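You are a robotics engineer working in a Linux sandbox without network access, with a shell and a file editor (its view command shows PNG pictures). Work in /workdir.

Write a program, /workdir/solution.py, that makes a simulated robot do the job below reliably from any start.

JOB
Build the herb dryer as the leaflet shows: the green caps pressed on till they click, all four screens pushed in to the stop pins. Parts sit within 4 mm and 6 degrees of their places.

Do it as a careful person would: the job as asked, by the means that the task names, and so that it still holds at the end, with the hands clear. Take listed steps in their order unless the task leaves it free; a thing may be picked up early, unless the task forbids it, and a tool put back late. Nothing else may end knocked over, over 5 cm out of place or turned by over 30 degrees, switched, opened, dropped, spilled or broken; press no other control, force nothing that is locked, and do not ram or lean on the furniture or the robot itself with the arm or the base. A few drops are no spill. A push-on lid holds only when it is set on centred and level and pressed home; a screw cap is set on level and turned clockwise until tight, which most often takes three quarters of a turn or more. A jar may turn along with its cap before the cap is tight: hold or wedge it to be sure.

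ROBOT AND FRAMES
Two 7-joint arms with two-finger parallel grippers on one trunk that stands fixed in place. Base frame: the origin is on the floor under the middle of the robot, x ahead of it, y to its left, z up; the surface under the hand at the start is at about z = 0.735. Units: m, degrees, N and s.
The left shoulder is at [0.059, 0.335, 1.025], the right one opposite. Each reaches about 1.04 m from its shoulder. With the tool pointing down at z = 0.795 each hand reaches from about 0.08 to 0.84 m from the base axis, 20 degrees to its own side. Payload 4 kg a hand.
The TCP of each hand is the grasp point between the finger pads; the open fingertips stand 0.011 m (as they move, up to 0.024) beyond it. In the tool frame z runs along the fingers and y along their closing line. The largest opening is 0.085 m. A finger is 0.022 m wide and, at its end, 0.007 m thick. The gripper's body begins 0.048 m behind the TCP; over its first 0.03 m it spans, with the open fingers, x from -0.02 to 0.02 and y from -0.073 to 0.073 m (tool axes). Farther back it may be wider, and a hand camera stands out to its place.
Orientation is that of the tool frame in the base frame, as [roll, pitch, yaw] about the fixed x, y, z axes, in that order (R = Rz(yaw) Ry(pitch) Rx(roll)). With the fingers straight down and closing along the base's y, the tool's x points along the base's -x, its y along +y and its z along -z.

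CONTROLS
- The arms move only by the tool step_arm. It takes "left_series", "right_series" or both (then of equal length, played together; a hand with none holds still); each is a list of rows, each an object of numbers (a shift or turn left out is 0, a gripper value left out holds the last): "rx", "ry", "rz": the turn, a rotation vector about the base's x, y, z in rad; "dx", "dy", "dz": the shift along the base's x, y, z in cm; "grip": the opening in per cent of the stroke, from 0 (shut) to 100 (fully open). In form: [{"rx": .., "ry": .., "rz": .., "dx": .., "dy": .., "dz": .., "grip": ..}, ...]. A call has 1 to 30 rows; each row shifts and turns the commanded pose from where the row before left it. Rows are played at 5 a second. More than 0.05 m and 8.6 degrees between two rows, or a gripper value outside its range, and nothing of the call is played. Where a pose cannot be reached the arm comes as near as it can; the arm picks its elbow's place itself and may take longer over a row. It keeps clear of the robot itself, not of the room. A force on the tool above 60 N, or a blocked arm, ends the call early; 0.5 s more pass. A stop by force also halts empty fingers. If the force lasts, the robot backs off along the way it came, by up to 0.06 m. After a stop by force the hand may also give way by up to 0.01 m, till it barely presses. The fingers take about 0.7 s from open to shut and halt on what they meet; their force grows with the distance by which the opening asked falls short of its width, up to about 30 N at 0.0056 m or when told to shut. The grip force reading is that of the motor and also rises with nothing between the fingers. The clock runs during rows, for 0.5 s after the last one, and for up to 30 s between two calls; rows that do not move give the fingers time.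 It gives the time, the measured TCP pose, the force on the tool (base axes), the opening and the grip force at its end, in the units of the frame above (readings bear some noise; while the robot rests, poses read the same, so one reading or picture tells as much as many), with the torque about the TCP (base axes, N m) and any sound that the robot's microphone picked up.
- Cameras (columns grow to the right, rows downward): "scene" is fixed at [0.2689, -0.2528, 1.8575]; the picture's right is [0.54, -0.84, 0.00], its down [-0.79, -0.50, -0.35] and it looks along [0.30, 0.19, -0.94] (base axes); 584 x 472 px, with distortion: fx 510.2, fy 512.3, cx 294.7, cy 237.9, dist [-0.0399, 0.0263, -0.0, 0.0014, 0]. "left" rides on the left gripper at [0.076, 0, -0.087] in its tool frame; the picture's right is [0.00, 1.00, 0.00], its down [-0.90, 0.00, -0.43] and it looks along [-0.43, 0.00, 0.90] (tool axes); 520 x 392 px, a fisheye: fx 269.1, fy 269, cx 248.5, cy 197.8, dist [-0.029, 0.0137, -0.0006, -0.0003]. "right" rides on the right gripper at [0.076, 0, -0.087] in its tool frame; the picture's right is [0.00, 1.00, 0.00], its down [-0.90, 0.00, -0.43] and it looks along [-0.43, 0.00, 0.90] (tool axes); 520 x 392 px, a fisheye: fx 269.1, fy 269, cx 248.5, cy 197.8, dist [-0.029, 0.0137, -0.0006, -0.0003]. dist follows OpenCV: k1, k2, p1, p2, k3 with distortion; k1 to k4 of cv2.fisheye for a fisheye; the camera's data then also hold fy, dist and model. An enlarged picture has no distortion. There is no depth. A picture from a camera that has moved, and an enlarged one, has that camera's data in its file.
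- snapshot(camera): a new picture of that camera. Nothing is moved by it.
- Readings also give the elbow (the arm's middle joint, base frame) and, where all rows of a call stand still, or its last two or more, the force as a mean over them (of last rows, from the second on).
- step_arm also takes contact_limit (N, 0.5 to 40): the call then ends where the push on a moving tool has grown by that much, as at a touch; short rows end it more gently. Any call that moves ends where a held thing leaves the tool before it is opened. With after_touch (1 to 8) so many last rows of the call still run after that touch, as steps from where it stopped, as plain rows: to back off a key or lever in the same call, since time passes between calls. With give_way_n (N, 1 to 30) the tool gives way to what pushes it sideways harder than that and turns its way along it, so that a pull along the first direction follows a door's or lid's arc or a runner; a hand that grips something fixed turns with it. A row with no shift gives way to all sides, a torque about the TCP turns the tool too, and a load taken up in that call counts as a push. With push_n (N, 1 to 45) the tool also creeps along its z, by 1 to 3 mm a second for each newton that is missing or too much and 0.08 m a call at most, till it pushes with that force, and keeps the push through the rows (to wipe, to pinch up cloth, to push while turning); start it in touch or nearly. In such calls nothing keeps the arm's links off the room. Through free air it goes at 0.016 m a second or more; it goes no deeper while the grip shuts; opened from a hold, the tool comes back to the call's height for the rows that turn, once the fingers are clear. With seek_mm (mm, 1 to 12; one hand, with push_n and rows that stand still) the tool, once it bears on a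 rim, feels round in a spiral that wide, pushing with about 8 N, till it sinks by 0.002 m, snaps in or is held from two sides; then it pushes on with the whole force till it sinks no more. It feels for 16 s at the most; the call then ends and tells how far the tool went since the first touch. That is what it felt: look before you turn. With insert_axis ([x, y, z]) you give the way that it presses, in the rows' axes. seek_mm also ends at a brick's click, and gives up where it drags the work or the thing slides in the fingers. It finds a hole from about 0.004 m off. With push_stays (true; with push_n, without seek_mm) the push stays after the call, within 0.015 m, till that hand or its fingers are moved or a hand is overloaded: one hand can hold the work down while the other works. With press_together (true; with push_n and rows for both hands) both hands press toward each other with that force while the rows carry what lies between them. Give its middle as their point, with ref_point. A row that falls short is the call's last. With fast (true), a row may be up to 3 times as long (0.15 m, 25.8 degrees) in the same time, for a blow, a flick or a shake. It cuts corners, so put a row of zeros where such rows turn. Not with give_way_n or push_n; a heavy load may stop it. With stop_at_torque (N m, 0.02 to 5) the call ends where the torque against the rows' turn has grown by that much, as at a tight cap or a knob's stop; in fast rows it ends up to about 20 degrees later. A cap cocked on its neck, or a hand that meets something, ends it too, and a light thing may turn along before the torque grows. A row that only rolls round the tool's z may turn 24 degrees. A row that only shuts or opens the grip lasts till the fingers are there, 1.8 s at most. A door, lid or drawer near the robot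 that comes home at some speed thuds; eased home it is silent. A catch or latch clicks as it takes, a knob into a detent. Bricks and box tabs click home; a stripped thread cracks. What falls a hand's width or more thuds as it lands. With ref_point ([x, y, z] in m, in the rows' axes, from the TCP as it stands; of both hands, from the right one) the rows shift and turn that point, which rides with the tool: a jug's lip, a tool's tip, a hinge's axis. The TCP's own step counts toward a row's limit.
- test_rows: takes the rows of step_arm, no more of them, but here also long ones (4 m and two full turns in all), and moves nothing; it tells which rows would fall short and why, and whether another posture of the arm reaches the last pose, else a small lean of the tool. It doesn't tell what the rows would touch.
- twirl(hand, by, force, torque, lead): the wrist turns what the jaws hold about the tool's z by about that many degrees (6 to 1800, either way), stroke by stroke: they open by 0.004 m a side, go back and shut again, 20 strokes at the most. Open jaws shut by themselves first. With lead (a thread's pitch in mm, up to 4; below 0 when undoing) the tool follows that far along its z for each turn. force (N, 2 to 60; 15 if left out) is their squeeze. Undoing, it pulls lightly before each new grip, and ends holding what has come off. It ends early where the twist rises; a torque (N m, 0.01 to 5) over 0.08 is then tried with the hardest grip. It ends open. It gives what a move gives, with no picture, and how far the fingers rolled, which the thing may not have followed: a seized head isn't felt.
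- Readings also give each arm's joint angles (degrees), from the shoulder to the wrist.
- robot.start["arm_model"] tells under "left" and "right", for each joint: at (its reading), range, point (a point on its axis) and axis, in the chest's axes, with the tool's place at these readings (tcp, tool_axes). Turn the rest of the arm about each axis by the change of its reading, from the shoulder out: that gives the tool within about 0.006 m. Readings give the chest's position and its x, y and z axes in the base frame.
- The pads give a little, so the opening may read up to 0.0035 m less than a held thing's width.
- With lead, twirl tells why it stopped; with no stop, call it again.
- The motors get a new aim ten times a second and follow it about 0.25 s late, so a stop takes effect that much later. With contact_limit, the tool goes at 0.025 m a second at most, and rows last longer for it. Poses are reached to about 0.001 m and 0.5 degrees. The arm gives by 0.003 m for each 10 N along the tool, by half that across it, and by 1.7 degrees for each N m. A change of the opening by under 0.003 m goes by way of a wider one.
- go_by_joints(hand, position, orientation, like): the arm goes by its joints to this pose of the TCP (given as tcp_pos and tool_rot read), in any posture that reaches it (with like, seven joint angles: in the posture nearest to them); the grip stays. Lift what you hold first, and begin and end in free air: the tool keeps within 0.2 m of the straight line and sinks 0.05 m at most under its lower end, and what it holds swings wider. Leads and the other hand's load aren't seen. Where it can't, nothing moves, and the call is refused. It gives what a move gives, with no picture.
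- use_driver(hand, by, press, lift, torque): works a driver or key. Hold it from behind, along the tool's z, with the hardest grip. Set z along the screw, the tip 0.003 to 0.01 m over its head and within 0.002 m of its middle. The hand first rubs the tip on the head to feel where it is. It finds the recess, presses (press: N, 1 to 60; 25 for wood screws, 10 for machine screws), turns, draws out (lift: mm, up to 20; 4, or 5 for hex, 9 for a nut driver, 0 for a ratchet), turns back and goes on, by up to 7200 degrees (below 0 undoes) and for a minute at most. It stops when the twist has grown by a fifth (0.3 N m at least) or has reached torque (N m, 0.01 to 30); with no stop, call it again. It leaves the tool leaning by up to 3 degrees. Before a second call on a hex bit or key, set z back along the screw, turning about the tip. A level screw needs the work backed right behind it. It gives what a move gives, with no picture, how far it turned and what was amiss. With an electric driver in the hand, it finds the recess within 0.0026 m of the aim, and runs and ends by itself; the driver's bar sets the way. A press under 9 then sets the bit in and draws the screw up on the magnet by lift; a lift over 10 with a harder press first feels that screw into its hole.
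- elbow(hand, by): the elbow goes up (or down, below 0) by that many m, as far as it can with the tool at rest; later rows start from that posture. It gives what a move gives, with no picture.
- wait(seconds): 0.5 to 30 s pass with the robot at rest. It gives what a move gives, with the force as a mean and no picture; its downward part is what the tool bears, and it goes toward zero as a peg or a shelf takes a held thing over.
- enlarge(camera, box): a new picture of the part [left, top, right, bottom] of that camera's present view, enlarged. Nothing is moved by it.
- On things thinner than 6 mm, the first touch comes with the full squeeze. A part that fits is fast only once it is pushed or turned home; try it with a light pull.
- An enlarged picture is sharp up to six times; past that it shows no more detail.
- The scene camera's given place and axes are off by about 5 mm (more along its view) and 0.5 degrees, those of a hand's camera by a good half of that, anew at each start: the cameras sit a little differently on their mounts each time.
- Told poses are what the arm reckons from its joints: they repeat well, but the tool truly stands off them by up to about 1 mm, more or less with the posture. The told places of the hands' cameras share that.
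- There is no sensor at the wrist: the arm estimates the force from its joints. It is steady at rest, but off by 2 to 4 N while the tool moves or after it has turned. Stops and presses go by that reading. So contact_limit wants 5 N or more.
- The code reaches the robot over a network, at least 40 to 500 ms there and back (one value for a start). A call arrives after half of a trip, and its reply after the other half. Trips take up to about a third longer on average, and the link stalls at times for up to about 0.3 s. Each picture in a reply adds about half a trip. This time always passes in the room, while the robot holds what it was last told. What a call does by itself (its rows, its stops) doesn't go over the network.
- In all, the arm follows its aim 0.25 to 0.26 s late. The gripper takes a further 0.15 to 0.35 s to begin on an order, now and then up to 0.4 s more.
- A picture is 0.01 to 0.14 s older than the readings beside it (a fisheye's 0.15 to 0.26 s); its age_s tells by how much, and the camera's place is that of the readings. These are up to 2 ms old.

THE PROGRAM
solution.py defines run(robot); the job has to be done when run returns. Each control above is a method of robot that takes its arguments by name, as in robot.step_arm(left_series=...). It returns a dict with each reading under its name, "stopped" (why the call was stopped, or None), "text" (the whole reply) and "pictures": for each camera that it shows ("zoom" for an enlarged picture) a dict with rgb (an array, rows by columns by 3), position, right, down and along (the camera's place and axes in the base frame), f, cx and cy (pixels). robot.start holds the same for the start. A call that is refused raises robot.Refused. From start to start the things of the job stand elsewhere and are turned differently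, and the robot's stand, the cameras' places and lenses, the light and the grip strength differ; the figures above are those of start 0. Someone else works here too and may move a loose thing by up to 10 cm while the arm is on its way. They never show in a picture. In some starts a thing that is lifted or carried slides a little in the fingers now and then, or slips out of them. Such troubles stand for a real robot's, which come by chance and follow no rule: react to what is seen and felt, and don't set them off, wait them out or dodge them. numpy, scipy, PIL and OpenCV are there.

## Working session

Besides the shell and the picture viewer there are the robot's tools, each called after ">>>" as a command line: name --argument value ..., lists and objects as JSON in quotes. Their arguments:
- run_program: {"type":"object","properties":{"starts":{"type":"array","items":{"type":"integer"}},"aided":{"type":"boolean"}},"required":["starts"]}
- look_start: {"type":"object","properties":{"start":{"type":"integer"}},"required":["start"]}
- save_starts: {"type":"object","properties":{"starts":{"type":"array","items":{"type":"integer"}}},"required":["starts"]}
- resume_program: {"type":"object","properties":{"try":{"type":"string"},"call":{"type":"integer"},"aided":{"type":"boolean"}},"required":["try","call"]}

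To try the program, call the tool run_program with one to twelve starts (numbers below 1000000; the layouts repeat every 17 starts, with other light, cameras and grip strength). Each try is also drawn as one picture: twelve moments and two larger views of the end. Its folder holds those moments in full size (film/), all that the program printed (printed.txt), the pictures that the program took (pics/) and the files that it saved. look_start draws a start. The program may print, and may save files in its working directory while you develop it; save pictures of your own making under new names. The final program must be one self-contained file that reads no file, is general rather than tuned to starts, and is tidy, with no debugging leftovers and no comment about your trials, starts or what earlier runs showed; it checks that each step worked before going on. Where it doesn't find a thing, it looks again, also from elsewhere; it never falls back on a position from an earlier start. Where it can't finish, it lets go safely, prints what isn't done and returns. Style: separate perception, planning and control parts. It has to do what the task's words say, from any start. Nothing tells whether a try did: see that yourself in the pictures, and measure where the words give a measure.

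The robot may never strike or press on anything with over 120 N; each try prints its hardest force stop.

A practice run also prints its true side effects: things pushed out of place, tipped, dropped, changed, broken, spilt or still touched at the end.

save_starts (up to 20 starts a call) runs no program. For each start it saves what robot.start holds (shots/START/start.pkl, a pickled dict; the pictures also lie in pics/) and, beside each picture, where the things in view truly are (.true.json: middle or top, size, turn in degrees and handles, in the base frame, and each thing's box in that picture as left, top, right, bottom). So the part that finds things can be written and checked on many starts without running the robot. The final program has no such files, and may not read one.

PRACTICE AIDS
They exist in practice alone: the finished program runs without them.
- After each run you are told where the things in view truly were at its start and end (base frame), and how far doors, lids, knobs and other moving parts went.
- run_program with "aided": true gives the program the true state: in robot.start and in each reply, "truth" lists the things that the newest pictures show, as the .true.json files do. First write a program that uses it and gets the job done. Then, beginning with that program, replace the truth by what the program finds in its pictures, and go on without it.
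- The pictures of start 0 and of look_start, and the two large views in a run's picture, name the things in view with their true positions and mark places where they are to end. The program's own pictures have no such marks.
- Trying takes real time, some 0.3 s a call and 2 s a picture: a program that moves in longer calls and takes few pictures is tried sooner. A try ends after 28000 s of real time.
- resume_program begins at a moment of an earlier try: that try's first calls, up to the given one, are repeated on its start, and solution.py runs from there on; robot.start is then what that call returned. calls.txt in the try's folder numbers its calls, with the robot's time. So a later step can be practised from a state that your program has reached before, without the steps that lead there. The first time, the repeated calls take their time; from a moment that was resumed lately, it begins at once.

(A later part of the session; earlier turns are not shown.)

```bash
cd /workdir && cat src/f_arm.py src/g_steps.py; cat build.sh; cat devlog.py
```

```text
# ======================================================================================
# Control
# ======================================================================================

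class Arm:
    """Moves one arm, works its gripper and takes pictures with its camera. A part that it holds
    is its load; the load's pose follows the tool. `mount` and `bias` correct the told pose of the
    camera and the told place of the hand; `trim` does so for the pictures of one spot."""

    TOUCH = 7.0

    def __init__(self, robot, hand):
        start = robot.start
        self.robot, self.hand = robot, hand
        self.kinematics = Kinematics(start["arm_model"][hand], np.array(start["chest position"]))
        self.first_picture = start["pictures"][hand]
        self.board_tint = wood_tint(self.first_picture["rgb"])
        self.mount = self.bias = self.trim = LEVEL
        self.other, self.clicks = None, 0
        self.load, self.load_width = None, 0.0
        self._read(start)
        self.aim = self.pose[:3, 3]

    @property
    def body(self):
        return Body(gripper(self.gap), self.pose)

    def _read(self, reply):
        pose = (self.bias @ shift(*reply[f"{self.hand}_tcp_pos"])
                @ turn("xyz", reply[f"{self.hand}_tool_rot"]))
        if self.load:
            self.load.pose = pose @ inv(self.pose) @ self.load.pose
        self.pose, self.reply = pose, reply
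        self.joints = np.array(reply[f"{self.hand}_joint angles"], float)
        self.gap = reply[f"{self.hand}_finger_gap"]

    def _ask(self, control, **arguments):
        try:
            reply = getattr(self.robot, control)(**arguments)
        except self.robot.Refused as refusal:
            raise Refusal(f"the {self.hand} arm refused a call ({refusal})") from None
        self.clicks += bool(re.search("heard.*(snap|click)", reply["text"]))
        return reply

    def _call(self, control, **arguments):
        """Makes one move and tells whether it ran to its end."""
        self._read(self._ask(control, **arguments))
        if self.reply["stopped"]:
            self.aim = self.pose[:3, 3]
        if self.load and self.gap < self.load_width - 4 * MM:
            name, self.load = self.load.shape.name, None
            raise Setback(f"the {name} left the fingers")
        return not self.reply["stopped"]

    def _play(self, rows, **options):
        return self._call("step_arm", **{f"{self.hand}_series": rows}, **options)

    def swing_to(self, joints):
        """Goes to a posture by the joints, in shorter swings if the robot refuses a long one."""
        pose, sweep = self.kinematics.forward(joints)[0], np.abs(joints - self.joints).max()
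        try:
            arrived = self._call("go_by_joints", hand=self.hand, position=pose[:3, 3].tolist(),
                                 orientation=roll_pitch_yaw(pose).tolist(), like=joints.tolist())
        except Refusal:
            if sweep < 25:
                self.kinematics.refused.append((joints, 0.8 * sweep))
                raise
            self.swing_to((self.joints + joints) / 2)
            self.swing_to(joints)
            return
        if not arrived:
            raise Setback(f"the {self.hand} arm was stopped: {self.reply['stopped']}")
        self.aim, self.trim = (self.bias @ pose)[:3, 3], LEVEL

    def slide_to(self, pose, limit=None, pace=10 * MM):
        """Goes straight to a pose, by `pace` a row, and tells whether it got there before the push
        on the tool grew by the limit. Steps count from the aim, as the readings jitter about it."""
        step = np.r_[pose[:3, 3] - self.aim, step_between(self.pose, pose)[3:]]
        count = int(max(norm(step[:3]) / pace, norm(step[3:]) / np.radians(4))) + 1
        values = step / count * (100, 100, 100, 1, 1, 1)
        row = dict(zip(("dx", "dy", "dz", "rx", "ry", "rz"), values.tolist()))
        options = {"contact_limit": limit} if limit else {}
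        for played in range(0, count, 30):
            if not self._play([row] * min(30, count - played), **options):
                return False
        self.aim = pose[:3, 3] + 0.25 * np.clip(self.pose[:3, 3] - pose[:3, 3], -MM, MM)
        return True

    def feel_to(self, pose, pace=3 * MM, limit=TOUCH):
        """Like slide_to, but it gives up only at a touch that is felt twice at the same place.
        Tells whether the tool got there: a light touch just holds it back."""
        last = np.inf
        while not self.slide_to(pose, limit, pace) and self.way_to(pose) < last - 1.5 * MM:
            last = self.way_to(pose)
        return self.way_to(pose) < 2.5 * MM

    def way_to(self, pose):
        return norm(pose[:3, 3] - self.pose[:3, 3])

    def tool_for(self, pose):
        """The tool's pose that puts the load at the given pose."""
        return self.load.nearest_twin(pose) @ inv(self.load.pose) @ self.pose

    def grasp(self):
        return Grasp(self.load.shape, inv(self.load.pose) @ self.pose, self.gap)

    def set_gap(self, gap):
        self._play([{"grip": float(np.clip(100 * gap / 0.085, 0, 100))}])

    def grab(self, part, width):
        opening = self.gap
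        self.set_gap(0)
        self._call("wait", seconds=0.5)
        if not -3.5 * MM < self.gap - width < 2.5 * MM:
            self.let_go(opening)
            raise Setback(f"the fingers did not close on the {part.shape.name}")
        self.load, self.load_width = part, self.gap

    def let_go(self, opening):
        """Takes the push off the tool, opens the fingers and draws them back."""
        self.load = None
        if norm(self.aim - self.pose[:3, 3]) > MM:
            self.slide_to(self.pose)
        self.set_gap(opening)
        self.slide_to(self.pose @ shift(z=-APPROACH))

    def view_of(self, picture):
        told = shift(*picture["position"])
        axes = np.array([picture["right"], picture["down"], picture["along"]]).T
        told[:3, :3] = Rotation.from_matrix(axes).as_matrix()
        return View(picture, self.trim @ self.bias @ told @ self.mount, self.body, self.board_tint)

    def wide_view(self):
        self._call("wait", seconds=0.5)
        return self.view_of(self._ask("snapshot", camera=self.hand)["pictures"][self.hand])

    def close_views(self, *groups):
        """An enlarged view of each group of points that needs a closer one than the one before."""
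        self._call("wait", seconds=0.5)
        lens = View(self.first_picture, self.pose @ CAMERA @ self.mount, None, None)
        views, last = [], np.inf
        for points in groups:
            pixels = np.clip(lens.project(points), 0, lens.size)
            half = np.clip(np.ptp(pixels, axis=0).max() / 2 + 14, 45, lens.size[1] / 2)
            middle = np.clip((pixels.min(0) + pixels.max(0)) / 2, half, lens.size - half)
            if half < 0.55 * last:
                box, last = np.r_[middle - half, middle + half].astype(int).tolist(), half
                reply = self._ask("enlarge", camera=self.hand, box=box)
                views.append(self.view_of(reply["pictures"]["zoom"]))
        return views


# ======================================================================================
# The job
# ======================================================================================

# An opening on a part's way to its seat: how far from the seat the part is when it enters, the
# points of the part that enter, and the bodies that form the opening.
Gate = namedtuple("Gate", "distance lead guides")


class Step:
    """The fitting of one part. It goes to its seat along a straight way, against `direction`.

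    standoff: how far before a gate it is lined up; probe: how far it is put in before that is
    checked; push: how far beyond the seat the yielding arm then aims; slack: how far its `mark` may
    end from its place (mm, along the base's axes); side: -1 on the right, 1 on the left; guides:
    the bodies that fix the seat; part: the body that sits there once the step is done; misfits:
    those that would not hold there."""

    direction, standoff, probe, push = UP, 7 * MM, 6 * MM, 3 * MM
    mark, slack = (0, 0, 0), (3, 3, 2.5)

    def __init__(self, name, base, side=0):
        self.name, self.base, self.side = name, base, side
        self.part, self.misfits = None, []
        self.setbacks, self.tried_spots = 0, []

    @property
    def way(self):
        """From the seat to where the part is well clear of its guides."""
        return (self.gates()[0].distance + max(self.standoff, 18 * MM)) * self.direction

    def before_seat(self, distance):
        return shift(*distance * self.direction) @ self.seat()

    def held_at(self, distance):
        """How the part is to be held at this distance from its seat."""
        return self.before_seat(distance)

    def surroundings(self, gate, radius):
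        """Points around a gate's opening and around the lead of the part that waits before it."""
        leads = np.vstack([apply(self.held_at(gate.distance + ahead), gate.lead)
                           for ahead in (MM, self.standoff)])
        return (leads[:, None] + ring(0, 0, 0, radius, 4)[1:]).reshape(-1, 3)

    def offset(self, part):
        return apply(part.pose, self.mark) - apply(self.seat(), self.mark)

    def distance_left(self, part, gate=None):
        """How far the part, or its lead for a gate, has still to go."""
        if gate is None:
            return self.offset(part) @ self.direction
        entering = self.held_at(gate.distance)
        pose = Body(self.shape, entering).nearest_twin(part.pose)
        return gate.distance + np.max((apply(pose, gate.lead) - apply(entering, gate.lead))
                                      @ self.direction)

    def is_entered(self, part):
        """Whether the part is somewhere between its first gate and its seat."""
        distance = np.clip(self.distance_left(part), 0, self.gates()[0].distance)
        return part.shape is self.shape and part.is_near(self.before_seat(distance), 12, 12)

    def is_seated(self, part):
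        offset = self.offset(part) @ self.base.pose[:3, :3]
        return np.all(np.abs(offset) / MM < self.slack) and part.is_near(self.seat(), 12, 6)

    def resting_pose(self, part):
        """The seated part's pose, rid of what is only an error of measurement."""
        return self.seat()


class FrameStep(Step):
    """A frame tends to lean toward its runners. Set against the slot's inner wall, it cannot."""

    shape, probe, slack = FRAME, 5 * MM, (3.5, 3.5, 3.5)

    def __init__(self, name, base, side):
        super().__init__(name, base, side)
        self.guides = [base]

    def gates(self):
        return [Gate(SLOT_DEPTH, [(-0.06, 0, 0), (0.06, 0, 0)], self.guides)]

    def seat(self):
        return (self.base.pose @ shift(0, 0.081 * self.side, -SLOT_DEPTH)
                @ turn("z", 90 + 90 * self.side))

    def held_at(self, distance):
        at_wall = shift(y=2.5 * MM) @ turn("x", 1.1) if distance < 10 * MM else LEVEL
        return self.before_seat(distance) @ at_wall

    def resting_pose(self, part):
        x, y, _ = apply(inv(self.seat()) @ part.pose, (0, 0, 0.18))
        return self.seat() @ along((x, 0, 0), np.array([0, y, 0.18]))

    def point(self, x, z):
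        """A point in the fitted frame's middle plane; x counts toward the rear of the dryer."""
        return apply(self.part.pose, np.array([-self.side * x, 0, z]) * MM)


class RailStep(Step):
    """A rail is hooked aslant over the right dowel, which it then draws along till its other hole
    is over the left one."""

    shape, slack = RAIL, (3.5, 3.5, 3)

    def __init__(self, name, base, frames, x):
        super().__init__(name, base)
        self.frames, self.x = frames, x

    @property
    def guides(self):
        return [frame.part for frame in self.frames]

    def gates(self):
        return [Gate((22.3 - 7 * frame.side) * MM, [(0, 0.081 * frame.side, -0.006)], [frame.part])
                for frame in self.frames]

    def seat(self):
        right, left = (frame.point(self.x, 170.7) for frame in self.frames)
        return shift(*(right + left) / 2) @ turn("z", heading(left - right) - 90)

    def held_at(self, distance):
        pose = self.before_seat(distance)
        if distance < 8 * MM:
            return pose @ shift(y=-(inv(self.base.pose) @ pose)[1, 3])
        frame = self.frames[0 if distance > 23 * MM else 1]
        x, y, _ = apply(inv(pose), frame.point(self.x, 185))
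        return pose @ shift(x, y - 0.081 * frame.side) @ turn("x", 5)

    def resting_pose(self, part):
        pose = Body(RAIL, self.seat()).nearest_twin(part.pose)
        return shift(*pose[:2, 3], self.seat()[2, 3]) @ turn("z", heading(pose[:, 1]) - 90)


class CapStep(Step):
    """A cap looks the same whether it has snapped on or only lies on its dowel."""

    shape, standoff, probe = CAP, 24 * MM, 5 * MM

    def __init__(self, name, base, frame, rail):
        super().__init__(name, base, frame.side)
        self.frame, self.rail, self.snapped = frame, rail, False

    def is_seated(self, part):
        return self.snapped and super().is_seated(part)

    @property
    def guides(self):
        return [self.frame.part, self.rail.part]

    def gates(self):
        return [Gate(10.3 * MM, [(0, 0, -0.009)], [self.frame.part])]

    def seat(self):
        return shift(*self.frame.point(self.rail.x, 185.7))


class PinStep(Step):
    shape, standoff, mark, slack = PIN, 10 * MM, (0, 0, 0.183), (5, 5, 4)

    def __init__(self, name, base, rail, side):
        super().__init__(name, base, side)
        self.rail = rail

    @property
    def guides(self):
        return [self.rail.part]

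    def holes(self):
        lower = apply(self.base.pose, (0.048, 0.035 * self.side, 0))
        return lower, apply(self.rail.part.pose, (0, 0.035 * self.side, 0.006))

    @property
    def direction(self):
        lower, upper = self.holes()
        return unit(upper - lower)

    def gates(self):
        return [Gate(175 * MM, [(0, 0, 0)], self.guides), Gate(16.3 * MM, [(0, 0, 0)], [self.base])]

    def seat(self):
        return along(self.holes()[1], self.direction) @ shift(z=-0.175)


class ScreenStep(Step):
    """A screen is carried in just above its runners and let down on them near the pins."""

    shape, standoff, probe, push, slack = SCREEN, 10 * MM, 25 * MM, 2 * MM, (4, 3.5, 3)

    def __init__(self, name, base, frames, height):
        super().__init__(name, base)
        self.frames, self.height = frames, height

    @property
    def guides(self):
        return [frame.part for frame in self.frames]

    @property
    def direction(self):
        return -self.base.pose[:3, 0]

    def gates(self):
        return [Gate(105 * MM, [(0.05, y, 0.016) for y in (-0.065, 0.065)], self.guides)]

    def seat(self):
        middle = np.mean([frame.point(0, self.height) for frame in self.frames], axis=0)
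        _, y, z = apply(inv(self.base.pose), middle)
        return self.base.pose @ shift(-5 * MM, y, z)

    def is_seated(self, part):
        return super().is_seated(part) and self.distance_left(part) < 2 * MM

    def held_at(self, distance):
        return shift(z=(3 if distance > 10 * MM else 0.5) * MM) @ self.before_seat(distance)


def assembly_steps(base):
    """The steps in the order of the leaflet."""
    sides = {"right": -1, "left": 1}
    frames = [FrameStep(f"{name} side frame", base, side) for name, side in sides.items()]
    rails = [RailStep(f"{name} rail", base, frames, x)
             for name, x in (("rear", 48.2), ("front", -48.2))]
    caps = [CapStep(f"{name} cap of the {rail.name}", base, frame, rail)
            for rail in rails for name, frame in zip(sides, frames)]
    pins = [PinStep(f"{name} stop pin", base, rails[0], side) for name, side in sides.items()]
    screens = [ScreenStep(f"screen {number}", base, frames, height)
               for number, height in enumerate(RUNNER_TOPS, 1)]
    return frames + rails + caps + pins + screens
#!/bin/bash
cd /workdir
if [ "$1" = final ]; then cat src/*.py > solution.py; else
(cat src/*.py; echo; echo "DEV_MAX=${1:-99}"; echo "DEV_WRAPS=[n for n in 'pick lay_down pass_gate insert confirm free_hands check_assembly'.split() if hasattr(Job,n)]"; cat devlog.py $2) > solution.py; fi
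python3 -m py_compile solution.py && wc -l solution.py


# ---------------- development logging (not part of the final program)
import pickle as _pickle, time as _time, traceback as _tb
_LOG = open("log.txt", "w"); _FITS = open("fits.pkl", "wb"); _S = dict(n=0, clock=0.0, fit=0, quiet=0, truth={})
def _log(*a): print(f"[{_S['n']} {_S['clock']:.0f}s]", *a, file=_LOG, flush=True)
def _r(v, k=1): return "(" + " ".join(f"{x:.{k}f}" for x in v) + ")"
def _pp(T): return _r(T[:3, 3] * 1000) + _r(Rotation.from_matrix(T[:3, :3]).as_euler("xyz", degrees=True))
def _tw(t): return _r(t[:3] * 1000) + _r(np.degrees(t[3:]))
class _Proxy:
    def __init__(s, robot): s._r = robot; s.start = robot.start; s.Refused = robot.Refused
    def __getattr__(s, name):
        def call(**kw):
            try: r = getattr(s._r, name)(**kw)
            except s.Refused as e:
                _log("REFUSED", name, e, kw if name == 'go_by_joints' else '', _S.get('joints')); raise
            _S['n'] += 1; _S['clock'] = r.get('clock', _S['clock'])
            for k, p in (r.get('pictures') or {}).items(): p['tag'] = f"{_S['n']:03d}_{k}"
            for t in r.get('truth') or []:
                key = (t['name'], tuple(t['centre']), t.get('yaw'), t.get('tilt'))
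                if key not in _S['truth']: _S['truth'][key] = 1; _log("  truth", *key)
            if 'left_joint angles' in r: _S['joints'] = (r['left_joint angles'], r['right_joint angles'])
            if name in ('snapshot', 'enlarge'):
                for x in r['text'].split('\n'):
                    if 'heard' in x: _log("  >", name, x[:100])
                return r
            h = kw.get('hand') or ('left' if 'left_series' in kw else 'right')
            extra = [x[:150] for x in r['text'].split('\n') if x and not x.startswith(('left_', 'right_', 'chest', 'clock', 'left joints', 'right joints', 'truth'))]
            rows = kw.get(h + '_series')
            what = f"rows{len(rows)}" + _r([10 * sum(x.get(k, 0) for x in rows) for k in ('dx', 'dy', 'dz')]) + (f" grip{rows[-1]['grip']:.0f}" if 'grip' in rows[-1] else '') + ''.join(f" {k}={v}" for k, v in kw.items() if 'series' not in k) if rows else name
            if name != 'wait' or extra: _log("  >", h[0], what, _r(np.array(r[h + '_tcp_pos']) * 1000), 'F' + _r(r[h + '_contact_force'], 0), f"gap{r[h + '_finger_gap'] * 1000:.1f}", *extra)
            return r
        return call
_vinit = View.__init__
def _view_init(s, picture, *a): _vinit(s, picture, *a); s.tag = picture.get('tag'); s.meta = {k: picture.get(k) for k in ('f', 'cx', 'cy', 'dist', 'model')}
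View.__init__ = _view_init
def _dumpv(views): return [(v.tag, v.meta, v.pose, v.hand.pose, v.hand.shape.boxes[4, 1, 0] * 2, v.board_tint) for v in views]
_fit_body = fit_body
def fit_body(body, views, others, spread, frame=None):
    f = _fit_body(body, views, others, spread, frame); _S['fit'] += 1
    _pickle.dump(dict(id=_S['fit'], call=_S['n'], shape=body.shape.name, pose=body.pose, views=_dumpv(views), others=[(o.shape.name, o.pose) for o in others], spread=spread, frame=frame, out=f.pose, support=f.support), _FITS); _FITS.flush()
    mid = shift(*body.shape.middle)
    _log("    fit" if _S['quiet'] else "  fit", f"#{_S['fit']}", body.shape.name, f"s{f.support:.2f}", _pp(f.pose), 'd' + _tw(step_between(body.pose @ mid, f.pose @ mid)))
    return f
def _wrap(cls, name, after=None, quiet=False, before=None):
    real = getattr(cls, name)
    def f(s, *a, **k):
        _log(name.upper(), before(s, *a) if before else ''); _S['quiet'] += quiet
        try: r = real(s, *a, **k)
        except Setback as e:
            if not hasattr(e, 'told'): e.told = 1; _log("SETBACK in", name, e)
            raise
        finally: _S['quiet'] -= quiet
        if after: _log(name.upper(), '->', after(s, r, *a))
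        return r
    setattr(cls, name, f)
def _desc(s, m, part, src, goal):
    t = lambda T: f"{angle_between(T[:3, 2], -UP):.0f}{'^' if T[2, 0] > 0.05 else 'v' if T[2, 0] < -0.05 else ''}/{heading(T[:, 0] if abs(T[2, 0]) < .9 else T[:, 2]):.0f}"
    return f"{m.arm.hand} {t(m.pick.pose @ m.grasp.pose)}>{t(m.place.pose @ m.grasp.pose)} area{m.grasp.area} cost{m.cost:.1f} {_pp(m.grasp.pose)}" + ('' if m.station is goal else ' STAGE ' + _pp(m.place.pose))
_wrap(Job, 'calibrate', lambda s, r, arm: f"{arm.hand} mount {_tw(to_twist(arm.mount))} base {_pp(r)}", True)
_wrap(Job, 'survey', lambda s, r, *a: f"missing {[m.name for m in s.place.missing()]} leaflet {s.place.leaflet and _pp(s.place.leaflet.pose)} " + ' '.join(b.shape.name.split()[-1] + _r(b.middle * 1000, 0) for b in s.place.loose), True)
_wrap(Job, 'fit_part', before=lambda s, step: f"===== {step.name}")
_wrap(Job, 'inspect', lambda s, r, p, st: _pp(p.pose), True)
_wrap(Job, 'measure_entered', lambda s, r, p, st, *a: f"seen={r} " + _pp(p.pose) + f" ENTERED seated={st.is_seated(p)} off" + _r(st.offset(p) * 1000) + _r(np.degrees(step_between(p.nearest_twin(st.seat()), p.pose)[3:])) + ('' if r else 'UNSEEN'))
_wrap(Workplace, 'line_up', lambda s, r, *a: ' '.join('None' if t is None else _r(t[:3, 3] * 1000) for t in r), True)
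_wrap(Job, 'post_watcher', lambda s, r, arm, st, *a: f"{len(r)} angle {angle_between(*[apply(x.pose @ CAMERA, np.zeros(3)) - apply(st.held_at(st.gates()[0].distance), st.gates()[0].lead).mean(0) for x in s.arms]):.0f}")
_wrap(Job, 'snap_on', lambda s, r, arm, st, *a: f'{st.name} {r}')
_free = Job.survey
def _count(s, g):
    _S['setbacks'] = _S.get('setbacks', -1) + 1
    if _S['setbacks'] > DEV_MAX: raise RuntimeError('too many setbacks')
    _free(s, g)
Job.survey = _count
_wrap(Planner, 'next_transfer', _desc)
for _n in DEV_WRAPS: _wrap(Job, _n)
_run = run
def run(robot):
    for h in HANDS: robot.start['pictures'][h]['tag'] = '000_' + h
    t = _time.time()
    try: _run(_Proxy(robot))
    except Exception: _log("CRASH", _tb.format_exc()); print(_tb.format_exc()[-100:])
    print(f"calls {_S['n']} clock {_S['clock']:.0f} real {_time.time() - t:.0f} cpu {_time.process_time():.0f}")
```

```bash
cd /workdir && for f in ed.py rep.py t15.py t16.py sm.sh lg.py par.sh; do echo "=== $f"; cat $f; done; ls runs 2>/dev/null | tail -20; ls
```

```text
=== ed.py
def edit(path,*pairs):
    s=open(path).read()
    for a,b in zip(pairs[::2],pairs[1::2]):
        if isinstance(a,tuple):
            i=s.index(a[0]);j=s.index(a[1],i) if a[1] else len(s);s=s[:i]+b+s[j:]
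        else:
            assert s.count(a)==1,(path,s.count(a),a);s=s.replace(a,b)
    open(path,'w').write(s)
=== rep.py
"""python3 rep.py RUN fitids... -> /tmp/o.png overlays"""
from dev import *
import sys,dev
SH={v.name:v for v in list(vars(dev).values()) if isinstance(v,Shape)}
@functools.lru_cache(None)
def fits(run):
    out={};f=open(f'/workdir/runs/{run}/fits.pkl','rb')
    try:
        while 1: r=pickle.load(f);out[r['id']]=r
    except (EOFError,pickle.UnpicklingError): return out
@functools.lru_cache(None)
def picmap(run):
    calls=[int(l.split()[0]) for l in open(f'/workdir/runs/{run}/calls.txt') if 'snapshot' in l or 'enlarge' in l]
    files=sorted((f for f in glob.glob(f'/workdir/runs/{run}/pics/*.png') if '/000_' not in f),key=lambda f:int(f.split('/')[-1].split('_')[0]))
    return dict(zip(calls,files))
def picfile(run,tag): return f'/workdir/runs/{run}/pics/{tag}.png' if tag.startswith('000_') else picmap(run)[int(tag.split('_')[0])]
def views_of(run,r):
    V=[]
    for tag,meta,pose,hp,gap,bt in r['views']:
        rgb=cv2.imread(picfile(run,tag))[...,::-1]
        v=View(dict(meta,rgb=rgb),pose,Body(gripper(abs(gap)),hp),bt);v.tag=tag;V.append(v)
    return V
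def case(run,i):
    r=fits(run)[i];return r,Body(SH[r['shape']],r['out']),views_of(run,r),[Body(SH[n] if n!='gripper' else gripper(abs(min(r['views'],key=lambda v:np.abs(v[3]-p).sum())[4])),p) for n,p in r['others'] if n!='wall']
def tiles(run,i,size=500,body=None,plain=False,pad=1.15):
    r,b,V,O=case(run,i);b=body or b;out=[]
    for v in V:
        if v.sees(b.surface,O).mean()<0.1: continue
        px=np.clip(v.project(b.surface),0,v.size);c=(px.min(0)+px.max(0))/2;h=np.ptp(px,axis=0).max()/2*pad+8
        s=size/(2*h);im=draw(v,[] if plain else [b],O,s=s)
        im=cv2.warpAffine(im,np.c_[np.eye(2),size/2-c*s],(size,size))
        cv2.putText(im,f"#{i} {v.tag} s{r['support']:.2f}",(4,16),0,0.5,(0,255,255),1);out.append(im)
    return out
if __name__=='__main__':
    T=[t for i in sys.argv[2:] for t in tiles(sys.argv[1],int(i))]
    mont(T,'/tmp/o.png',min(len(T),3 if len(T)!=4 else 2))
=== t15.py
"""in-hand fits: pose of the load in the tool frame through a hold"""
from rep import *
for run in sys.argv[2:]:
    F=fits(run);last=None;o=''
    for i,r in F.items():
        if sys.argv[1] in r['shape'] and np.isclose(r['spread'][0],0.0015) and np.isclose(r['spread'][1],0.001):
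            f=F[i+1];T=inv(r['frame']);pt=(0,0,0.183) if 'pin' in r['shape'] else (-0.064,0,0.008) if 'screen' in r['shape'] else (0,0,0)
            d=lambda P:'(%.1f %.1f %.1f|%.1f)'%(*apply(T@P,pt)*1000,np.degrees(np.arctan2((T@P)[0,2],-(T@P)[2,2])))
            if last is None or not np.allclose(last,T@r['pose'],atol=1e-5): o+=f"\n{run[-3:]} {r['call']} {d(r['pose'])}:"
            far=f['support']>r['support']+0.08;w=f if far else r;last=T@w['out']
            o+=f" {'FAR' if far else ''}{d(w['out'])}{w['support']*100:.0f}"
    print('\n'.join(x[:235] for x in o.strip().split('\n')))
=== t16.py
from rep import *
out={}
for run in ('015_start5','015_start2'):
    F=fits(run)
    for i,r in F.items():
        if np.isclose(r['spread'][0],0.0025) and np.isclose(r['spread'][2],0.00005) and (i%2 or i in(274,)) and r['call']<900 and not (run=='015_start5' and i>300):
            _,b,V,O=case(run,i);f=fit_body(Body(b.shape,r['pose']),V,O,r['spread'],r['frame'])
            w,U=np.linalg.eigh(f.information[:2,:2]*1e-6);p=r['frame'][:3,3];m=(apply(f.pose@inv(r['pose']),p)-p)@r['frame'][:3,:2]@U*1000
            out.setdefault(r['shape'],[]).append(f"{i}:s{f.support*100:.0f},{w[0]:.0f}/{w[1]:.0f},{abs(m[0]):.1f}")
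for k,v in out.items(): print(k,*v)
=== sm.sh
#!/bin/bash
# short story of a run
for r in "$@"; do echo "== $r"; grep -E "SETBACK|FIT_PART|NEXT_TRANSFER ->|ENTERED|PASS_GATE|SNAP_ON ->|CHECK_A|leant|sound|hear|REFUSED|CRASH" /workdir/runs/$r/log.txt | python3 -c "
import sys,re
o=''
for l in sys.stdin:
    n=l.split()[0][1:];l=l.split('] ',1)[1].strip()
    if l.startswith('FIT_PART'): o+='\n'+n+' '+''.join(w[0] for w in l.split('===== ')[1].replace('of the ','').split())+':'
    elif l.startswith('NEXT'): w=l.split();o+=' '+w[2][0]+w[3]+' '+w[4][4:]+('*' if 'STAGE' in l else '')
    elif l.startswith('PASS'): o+=' G'
    elif 'MEASURE_ENTERED' in l and 'seated=' not in l: pass
    elif 'ENTERED' in l: o+=' '+l.split('seated=')[1][0]+l.split(' off')[1]
    elif 'SETBACK' in l: o+=' !!'+n+l[10:]
    elif l.startswith('>'): o+=' <'+n+' '+re.sub(r'.*(sound|hear)','',l)[:40].strip()+'>'
    else: o+=' '+l[:60]
print(o.strip())"; done
=== lg.py
"""python3 lg.py RUN from to [regex to drop]: compact log"""
import sys,re
a,b=int(sys.argv[2]),int(sys.argv[3]);drop=sys.argv[4] if len(sys.argv)>4 else 'XXXX';last=None
for l in open(f'/workdir/runs/{sys.argv[1]}/log.txt'):
    m=re.match(r'\[(\d+) \d+s\] *(.*)',l)
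    if not m or not a<=int(m[1])<=b or re.search(drop,m[2]): continue
    t=m[2].replace('contact_limit=','L').replace('go_by_joints','J').replace('side frame','frame').replace('green cap','cap').replace('top rail','rail').replace('stop pin','pin').replace('gauze ','').replace('-0.0','0').replace(' 0.0',' 0').replace('(0.0','(0').replace('-0 ','0 ').replace('-0)','0)')
    t=re.sub(r'stopped in row (\d+) \(\w+ hand\): the force on the tool changed.*',r'TOUCH\1',t)
    if t.startswith('truth'): t=re.sub(r'-?\d\.\d+(?=[,)])',lambda x:str(round(float(x[0])*1000)),m[2]).replace(',','').replace('truth side ','T ').replace('truth green ','T ').replace('truth top ','T ').replace('truth stop ','T ').replace('truth gauze ','T ')
    if t.startswith('fit'):
        k=[float(x) for x in re.findall(r'-?\d+\.?\d*',t.split(' s0')[-1].split(' s1')[-1])][1:4]
        if last and last[0]==m[1] and max(abs(x-y) for x,y in zip(k,last[1]))<0.3: continue
        last=m[1],k;t=t[4:]
    print(m[1],t.replace('> ',''))
=== par.sh
#!/bin/bash
export OMP_NUM_THREADS=1 OPENBLAS_NUM_THREADS=1 PYTHONWARNINGS=ignore
s=$1; shift; printf "%s\n" "$@" | xargs -P2 -n1 python3 $s
008_start0
008_start10
008_start6
009_start0
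009_start12
009_start6
010_start0
010_start2
010_start6
010_start8
011_start6
012_start6
013_start6
014_start6
015_start0
015_start13
015_start2
015_start5
015_start7
015_start8
D.npy
__pycache__
ana.py
build.sh
dev.py
devlog.py
e1.py
e2.py
e3.py
e4.py
ed.py
fake.py
lg.py
mont.py
par.sh
pics
rep.py
runs
shots
sm.sh
solution.py
src
start0
state.py
t1.py
t10.py
t11.py
t12.py
t13.py
t14.py
t15.py
t16.py
t2.py
t3.py
t4.py
t5.py
t6.py
t7.py
t8.py
t9.py
tt.py
xlib.py
```

```bash
cd /workdir && for f in fake.py t10.py state.py; do echo "=== $f"; cat $f; done
```

```text
=== fake.py
"""kinematic dry run of the job with perfect perception: python3 fake.py starts..."""
from dev import *
import sys,dev,traceback
class Fake:
    class Refused(Exception): pass
    def __init__(s,n):
        s.start=start(n);s.clock=0;s.pics=0;s.swings=0
        s.K={h:Kinematics(s.start['arm_model'][h],np.array(s.start['chest position'])) for h in HANDS}
        s.q={h:np.array(s.start[h+'_joint angles']) for h in HANDS};s.gap={h:0.085 for h in HANDS};s.width=0
    def reply(s):
        r={'stopped':None,'text':'click','clock':s.clock}
        for h in HANDS:
            T=s.K[h].forward(s.q[h])[0]
            r.update({h+'_tcp_pos':T[:3,3],h+'_tool_rot':Rotation.from_matrix(T[:3,:3]).as_euler('xyz',degrees=True),h+'_joint angles':s.q[h],h+'_finger_gap':s.gap[h],h+'_contact_force':[0,0,0]})
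        return r
    def wait(s,seconds): s.clock+=seconds+0.3;return s.reply()
    def go_by_joints(s,hand,position,orientation,like):
        s.swings+=1;s.clock+=np.abs(s.q[hand]-like).max()/20+1.2;s.q[hand]=np.array(like);return s.reply()
    def step_arm(s,left_series=None,right_series=None,**kw):
        h='left' if left_series else 'right';s.clock+=0.8
        for r in left_series or right_series:
            s.clock+=0.2
            if 'grip' in r: s.gap[h]=max(r['grip']*0.00085,s.width if r['grip']==0 else 0);continue
            if not r: continue
            T=stepped(s.K[h].forward(s.q[h])[0],np.array([r[k] for k in('dx','dy','dz','rx','ry','rz')])/[100,100,100,1,1,1])
            for it in range(2):
                F=s.K[h].forward(s.q[h]+0.01*np.eye(8,7))[0];J=np.c_[F[:7,:3,3]-F[7,:3,3],Rotation.from_matrix(F[:7,:3,:3]@F[7,:3,:3].T).as_rotvec()].T/0.01
                s.q[h]=s.q[h]+np.linalg.pinv(J)@step_between(F[7],T)
        return s.reply()
    def snapshot(s,camera): s.pics+=1;return {'text':'','pictures':{camera:s.pic(camera)}}
    def enlarge(s,camera,box): s.pics+=1;return {'text':'','pictures':{'zoom':s.pic(camera)}}
    def pic(s,h):
        C=s.K[h].forward(s.q[h])[0]@CAMERA
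        return dict(s.start['pictures'][h],position=C[:3,3],right=C[:3,0],down=C[:3,1],along=C[:3,2])
def describe(part,m):
    a=m.pick.pose@m.grasp.pose;b=m.place.pose@m.grasp.pose
    t=lambda T:f"{angle_between(T[:3,2],-UP):.0f}{'^' if T[2,0]>0.05 else 'v' if T[2,0]<-0.05 else ''}"
    return f"{part.shape.name.split()[-1][:3]}:{m.arm.hand[0]}{t(a)}>{t(b)},{m.grasp.span:.0f},c{m.cost:.0f}"
def dry(n,edit=None,only=None):
    Bs=truth(n);robot=Fake(n);out=[];t0=time.time()
    if edit: edit(Bs)
    try: leaf=pickle.load(open(f'/tmp/leaf{n}.pkl','rb'))
    except Exception:
        w=Workplace(Bs[0].pose);dev.fit_body=REAL['fit'];REAL['leaf'](w,start_views(n));leaf=w.leaflet and w.leaflet.pose;pickle.dump(leaf,open(f'/tmp/leaf{n}.pkl','wb'))
    if leaf is None: out.append('NOLEAF')
    dev.find_base=lambda *a:Bs[0].pose
    dev.calibrate_camera=lambda *a:(LEVEL,Bs[0].pose)
    dev.fit_body=lambda b,*a,**k:Fit(b.pose,1.0,np.eye(6)*1e9)
    dev.colour_match=dev.mouth_evidence=lambda *a:1.0
    Workplace.measure_loose=lambda *a:True
    kinds=dict(zip(sorted([b for b in Bs if b.shape is CAP],key=lambda b:b.pose[1,3]),(1,-1,1,-1)))
    def ins(s,arm,step,reach):
        p=arm.load;w=REAL['ins'](s,arm,step,reach);arm.slide_to(arm.tool_for(step.seat()))
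        if p.shape is CAP and kinds[p]*step.side*step.rail.x>0: arm.clicks+=1
        return w
    def pw(s,arm,step,reach):
        w=REAL['pw'](s,arm,step,reach);c=np.vstack([step.surroundings(g,0.006) for g in step.gates()]);e=[(a.pose@CAMERA)[:3,3] for a in w]
        hid=np.any([b.hides(c,e[-1]) for b in s.place.bodies(arm.load)+[arm.body]],axis=0).mean()
        out[-1]+=f"|{angle_between(e[0]-c.mean(0),e[-1]-c.mean(0)):.0f}"+(f"h{hid:.1f}" if hid>0.25 else '');return w
    Job.post_watcher=pw
    Job.insert=ins
    def fl(w,v): w.leaflet=None if leaf is None else Body(LEAFLET,leaf)
    def fp(w,v,g): w.loose=[b for b in Bs[1:] if b not in w.fitted]
    Workplace.find_leaflet=fl;Workplace.find_loose_parts=fp
    def nt(s,part,src,goal):
        t=time.time();m=REAL['nt'](s,part,src,goal);robot.width=m.grasp.width
        out.append(describe(part,m)+('' if m.station is goal else '*')+(f'({time.time()-t:.0f}s)' if time.time()-t>6 else ''));return m
    def rt(s,arm,goal):
        t=time.time()
        try: r=REAL['rt'](s,arm,goal)
        except Setback:
            o=[arm.other.joints];ends=np.array([arm.joints,goal])
            out.append(f"\n  ROUTE {arm.hand} load {arm.load and arm.load.shape.name} room {s.room(arm,ends,o)} armroom {s.arm_room(arm,ends,o)} {ends.round().tolist()} {[pp(T) for T in arm.kinematics.forward(ends)[0]]}\n");raise
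        if time.time()-t>15: out.append(f'[route {len(r)} {time.time()-t:.0f}s]')
        return r
    Planner.next_transfer=nt;Job.ATTEMPTS=2;Planner.route=rt
    dev.print=lambda *a:out.append(' '.join(map(str,a))) if len(a)==1 and not a[0].startswith('Stopped because the r') and 'could not be fitted' not in a[0] else None
    try: run(robot)
    except Exception: traceback.print_exc()
    print(n,f'clock {robot.clock:.0f} pics {robot.pics} swings {robot.swings} cpu {time.time()-t0:.0f}',*out,flush=True)
REAL=dict(fit=fit_body,leaf=Workplace.find_leaflet,nt=Planner.next_transfer,rt=Planner.route,ins=Job.insert,pw=Job.post_watcher)
if __name__=='__main__':
    for n in sys.argv[1:]: dry(int(n))
=== t10.py
from state import *
n,k=int(sys.argv[1]),int(sys.argv[2])
job=state(n,k);st=job.steps[k];P=job.planner
parts=[p for p in job.place.loose if p.shape is st.shape]
part=parts[int(sys.argv[4])] if len(sys.argv)>4 else job.choose_part(st)
print(pp(part.pose),'near',[(b.shape.name,round(float(b.distance(part.surface,0.05).min()*1000))) for b in job.place.bodies(part) if b.distance(part.surface,0.05).min()<0.04])
goal=Station(P,part,st.seat(),st.way);src=Station(P,part,part.pose,UP*(0.07 if part.shape in IN_HOLDERS else 0.045))
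for g in grasps_of(part.shape):
    o=[]
    for arm in job.arms:
        a=src.reach(arm,g);b=goal.reach(arm,g)
        j,c=goal._postures(arm,g)
        o+=[a and round(float(a.cost),1),b and round(float(b.cost),1),int(np.isfinite(c.min(1,initial=np.inf)).sum())]
    if o[1] or o[4] if sys.argv[3]=='g' else o[0] or o[3]: print(pp(g.pose),g.area,g.sight,o)
=== state.py
from fake import *
def state(n,upto):
    Bs=truth(n);robot=Fake(n);job=Job(robot);job.set_base(Bs[0].pose);w=job.place
    try: w.leaflet=Body(LEAFLET,pickle.load(open(f'/tmp/leaf{n}.pkl','rb')))
    except Exception: pass
    w.loose=Bs[1:];job.steps=assembly_steps(w.base)
    for st in job.steps[:upto]:
        p=job.choose_part(st);p.pose=st.seat();w.loose.remove(p);w.fitted.append(p);st.part=p
    return job
```

```bash
cd /workdir && grep -h -o "heard.*" runs/01*/log.txt | sed 's/[0-9.]\+/N/g' | sort | uniq -c; ls runs/010_start6 | head -20; grep -n -A22 "def press_home" runs/010_start6/solution.py; grep -n -A12 "def presses" runs/010_start6/solution.py; cat dev.py | head -60
```

```text
      1 heard: pop
     21 heard: snap
      1 heard: snap stopped in row N (left hand): the force on the tool changed by as much as was asked; the commanded pose now lies on the row's line, as far along as th
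calls.txt
film
film.png
fits.pkl
log.txt
pics
printed.txt
solution.py
2086:    def press_home(self, cap, step):
2087-        """Presses on a cap with the shut fingers till it clicks, and sees that it is down."""
2088-        station = Station(self.planner, cap, shift(*cap.middle), 0.03 * UP)
2089-        holds = [(arm, press, 0) for arm in self.arms for press in presses()]
2090-        move, clicks = self.planner.transfer(station, station, holds), self.clicks()
2091-        if move is None:
2092-            raise Setback("no hand can press on the cap")
2093-        arm, tool = move.arm, move.pick.pose @ move.grasp.pose
2094-        self.travel(arm, move.pick.away)
2095-        arm.set_gap(0)
2096-        for force in self.CAP_FORCES:
2097-            if self.clicks() == clicks:
2098-                arm.slide_to(shift(z=3 * MM) @ tool, pace=5 * MM)
2099-                arm.slide_to(shift(z=-force * MM) @ tool, limit=force, pace=1.5 * MM)
2100-        arm.slide_to(shift(*station.way) @ tool)
2101-        if self.clicks() == clicks:
2102-            self.inspect(cap, step)
2103-            if not step.is_seated(cap):
2104-                raise Setback("the cap neither clicked nor went down")
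2105-
2106-
2107-def run(robot):
2108-    job = Job(robot)
1050:def presses():
1051-    """The ways to set the shut fingers on the middle of a cap's top."""
1052-    return [Grasp(CAP, shift(z=CAP.high[2]) @ turn("y", 180 + tilt)
1053-                  @ shift(11 * MM * np.sign(tilt), 0, -fingertip(0)), 0.0)
1054-            for tilt in range(-45, 46, 15)]
1055-
1056-
1057-Reach = namedtuple("Reach", "cost pose opening outside inside away")
1058-Transfer = namedtuple("Transfer", "cost arm grasp pick place station")
1059-
1060-
1061-class Station:
1062-    """A pose at which a part is taken or left, and the straight way by which it goes or comes.
import glob,time
from ana import *
for f in sorted(glob.glob('/workdir/src/*.py')): exec(compile(open(f).read(),f,'exec'))
def told(p):
    T=np.eye(4);T[:3,:3]=Rotation.from_matrix(np.array([p['right'],p['down'],p['along']]).T).as_matrix();T[:3,3]=p['position'];return T
FAR=Body(CAP,shift(9,9,9))
def draw(view,bodies,others=(),s=2,gamma=0.7,text=''):
    im=(255*(view.rgb[...,::-1]/255)**gamma).astype(np.uint8);im=cv2.resize(im,None,fx=s,fy=s,interpolation=cv2.INTER_CUBIC)
    for b in bodies:
        pr=EdgeProbes(b,[view],[o for o in others if o is not b],0.001)
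        if not len(pr.points): continue
        o,st=pr.nearest_edges();ok=(st>0.3)&(np.abs(o)<2.5*np.hypot(0.4*pr.pixel,0.00012))
        for u,k in zip((view.project(pr.points)+0.5)*s-0.5,ok): cv2.circle(im,tuple(int(round(a*16)) for a in u),16,(0,255,0) if k else (0,0,255),-1,cv2.LINE_AA,4)
    cv2.putText(im,text,(5,25),0,0.7,(0,255,255),2)
    return im
def pp(T): return f"{np.round(T[:3,3]*1000,2)} {np.round(Rotation.from_matrix(T[:3,:3]).as_euler('xyz',degrees=True),2)}"
import json
def truth_bodies(things):
    out=[]
    for t in things:
        c=np.array(t['centre']);P=shift(*c)@turn('z',t['yaw']+90);n=t['name']
        if n=='dryer base': b=Body(BASE,P@shift(0,0,0.013))
        elif n=='gauze screen': b=Body(SCREEN,P@shift(0.012,0,-0.008))
        elif n=='top rail': b=Body(RAIL,P@turn('y',-t['tilt']))
        elif n=='green cap': b=Body(CAP,P@turn('y',t['tilt']))
        elif n=='stop pin': b=Body(PIN,P@shift(0,0,-0.0955))
        elif n=='side frame': b=Body(FRAME,P@turn('z',180)@shift(0,-0.0067,-0.093)@turn('x',-1.28))
        else: continue
        b.tilt=t['tilt'];out.append(b)
    return out
def truth(s):
    T={}
    for c in ['scene','left','right']:
        for t in json.load(open(f'/workdir/shots/{s%17}/pics/000_{c}.true.json'))['things']: T[(t['name'],tuple(t['centre']))]=t
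    return truth_bodies([T[k] for k in sorted(T)])
def start(s): return pickle.load(open(f'/workdir/shots/{s}/start.pkl','rb'))
def start_views(s):
    st=start(s)
    return [View(st['pictures'][h],told(st['pictures'][h]),Body(gripper(0.085),shift(*st[h+'_tcp_pos'])@turn('xyz',st[h+'_tool_rot'])),wood_tint(st['pictures'][h]['rgb'])) for h in HANDS]
```

```bash
cd /workdir && ./sm.sh 015_start8 015_start2 | cut -c1-420
```

```text
== 015_start8
53 rsf: r1/0>0/0 462 G T(0.3 0.5 1.1)(-0.1 0.1 0.1)
108 lsf: l1/0>0/0 462 G T(1.4 -0.5 0.5)(0.1 -0.0 0.1)
165 rr: r0/-90>0/-90 210 G G F(0.9 1.2 7.6)(2.4 -0.0 -0.2) F(3.9 -1.6 10.0)(7.3 -0.4 -0.9) G T(-0.2 0.9 1.2)(-0.1 -0.4 0.0)
296 fr: !!306 next_transfer no grasp brings the top rail to its place
322 fr: !!331 next_transfer no grasp brings the top rail to its place
346 fr: !!355 inspect the top rail is not where it was
370 fr: !!379 next_transfer no grasp brings the top rail to its place CRASH Traceback (most recent call last):
== 015_start2
55 rsf: r15v/-180>15v/180 473 !!74 pick the side frame left the fingers
91 rsf: r15v/-180>15v/180 448 G T(-0.3 0.4 0.8)(-0.0 -0.1 -0.2)
145 lsf: l15v/180>15v/180 473 G T(0.7 -0.3 1.2)(0.2 -0.2 -0.1)
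200 rr: l30v/-90>30v/90 125 G G T(0.7 0.1 -0.1)(0.2 -0.3 -0.0)
273 fr: !!282 next_transfer no grasp brings the top rail to its place
322 fr: l28/90>0/-90 105 G G T(0.5 -0.7 -0.1)(0.3 -0.3 -0.1)
390 rcrr: r15v/90>15v/180 264 G <428 d: snap> SNAP_ON -> right cap of the rear rail True
431 lcrr: l15v/135>15v/135 264 G <468 d: snap> SNAP_ON -> left cap of the rear rail True
471 rcfr: r15v/60>15v/150 264 G <512 d: snap> SNAP_ON -> right cap of the front rail True
515 lcfr: l15v/-135>15v/-165 264 G <555 d: snap> SNAP_ON -> left cap of the front rail True
558 rsp: r30v/105>30v/-165 177 G G T(0.2 1.3 1.5)(-0.1 -0.6 -0.0)UNSEEN T(2.1 1.2 -0.9)(-0.5 0.0 0.0)
645 lsp: l29v/-91>30v/165 177 G G T(0.4 -0.5 1.7)(-0.2 -0.5 0.0)UNSEEN T(1.7 -0.1 -0.5)(-0.0 0.1 0.0)
735 s1: r30v/180>30v/180 169 G T(1.5 -0.5 -0.3)(0.1 -0.3 -0.3)
784 s2: l45^/-0>45^/-0 168 G T(1.2 -0.5 0.2)(0.1 -0.0 -0.0)
837 s3: l15^/-61>15^/-0 247 G F(2.6 5.8 -0.9)(-0.2 0.0 -0.0) T(1.5 -0.7 -0.0)(0.1 -0.0 0.1)
906 s4: r30^/98>30^/-0 169 REFUSED go_by_joints it found no way there; nothing moved {' G T(1.3 0.2 0.0)(0.4 -0.1 0.2) CHECK_ASSEMBLY
979 lsf: T(0.4 -0.7 0.7)(-0.0 -0.0 -0.3)
```

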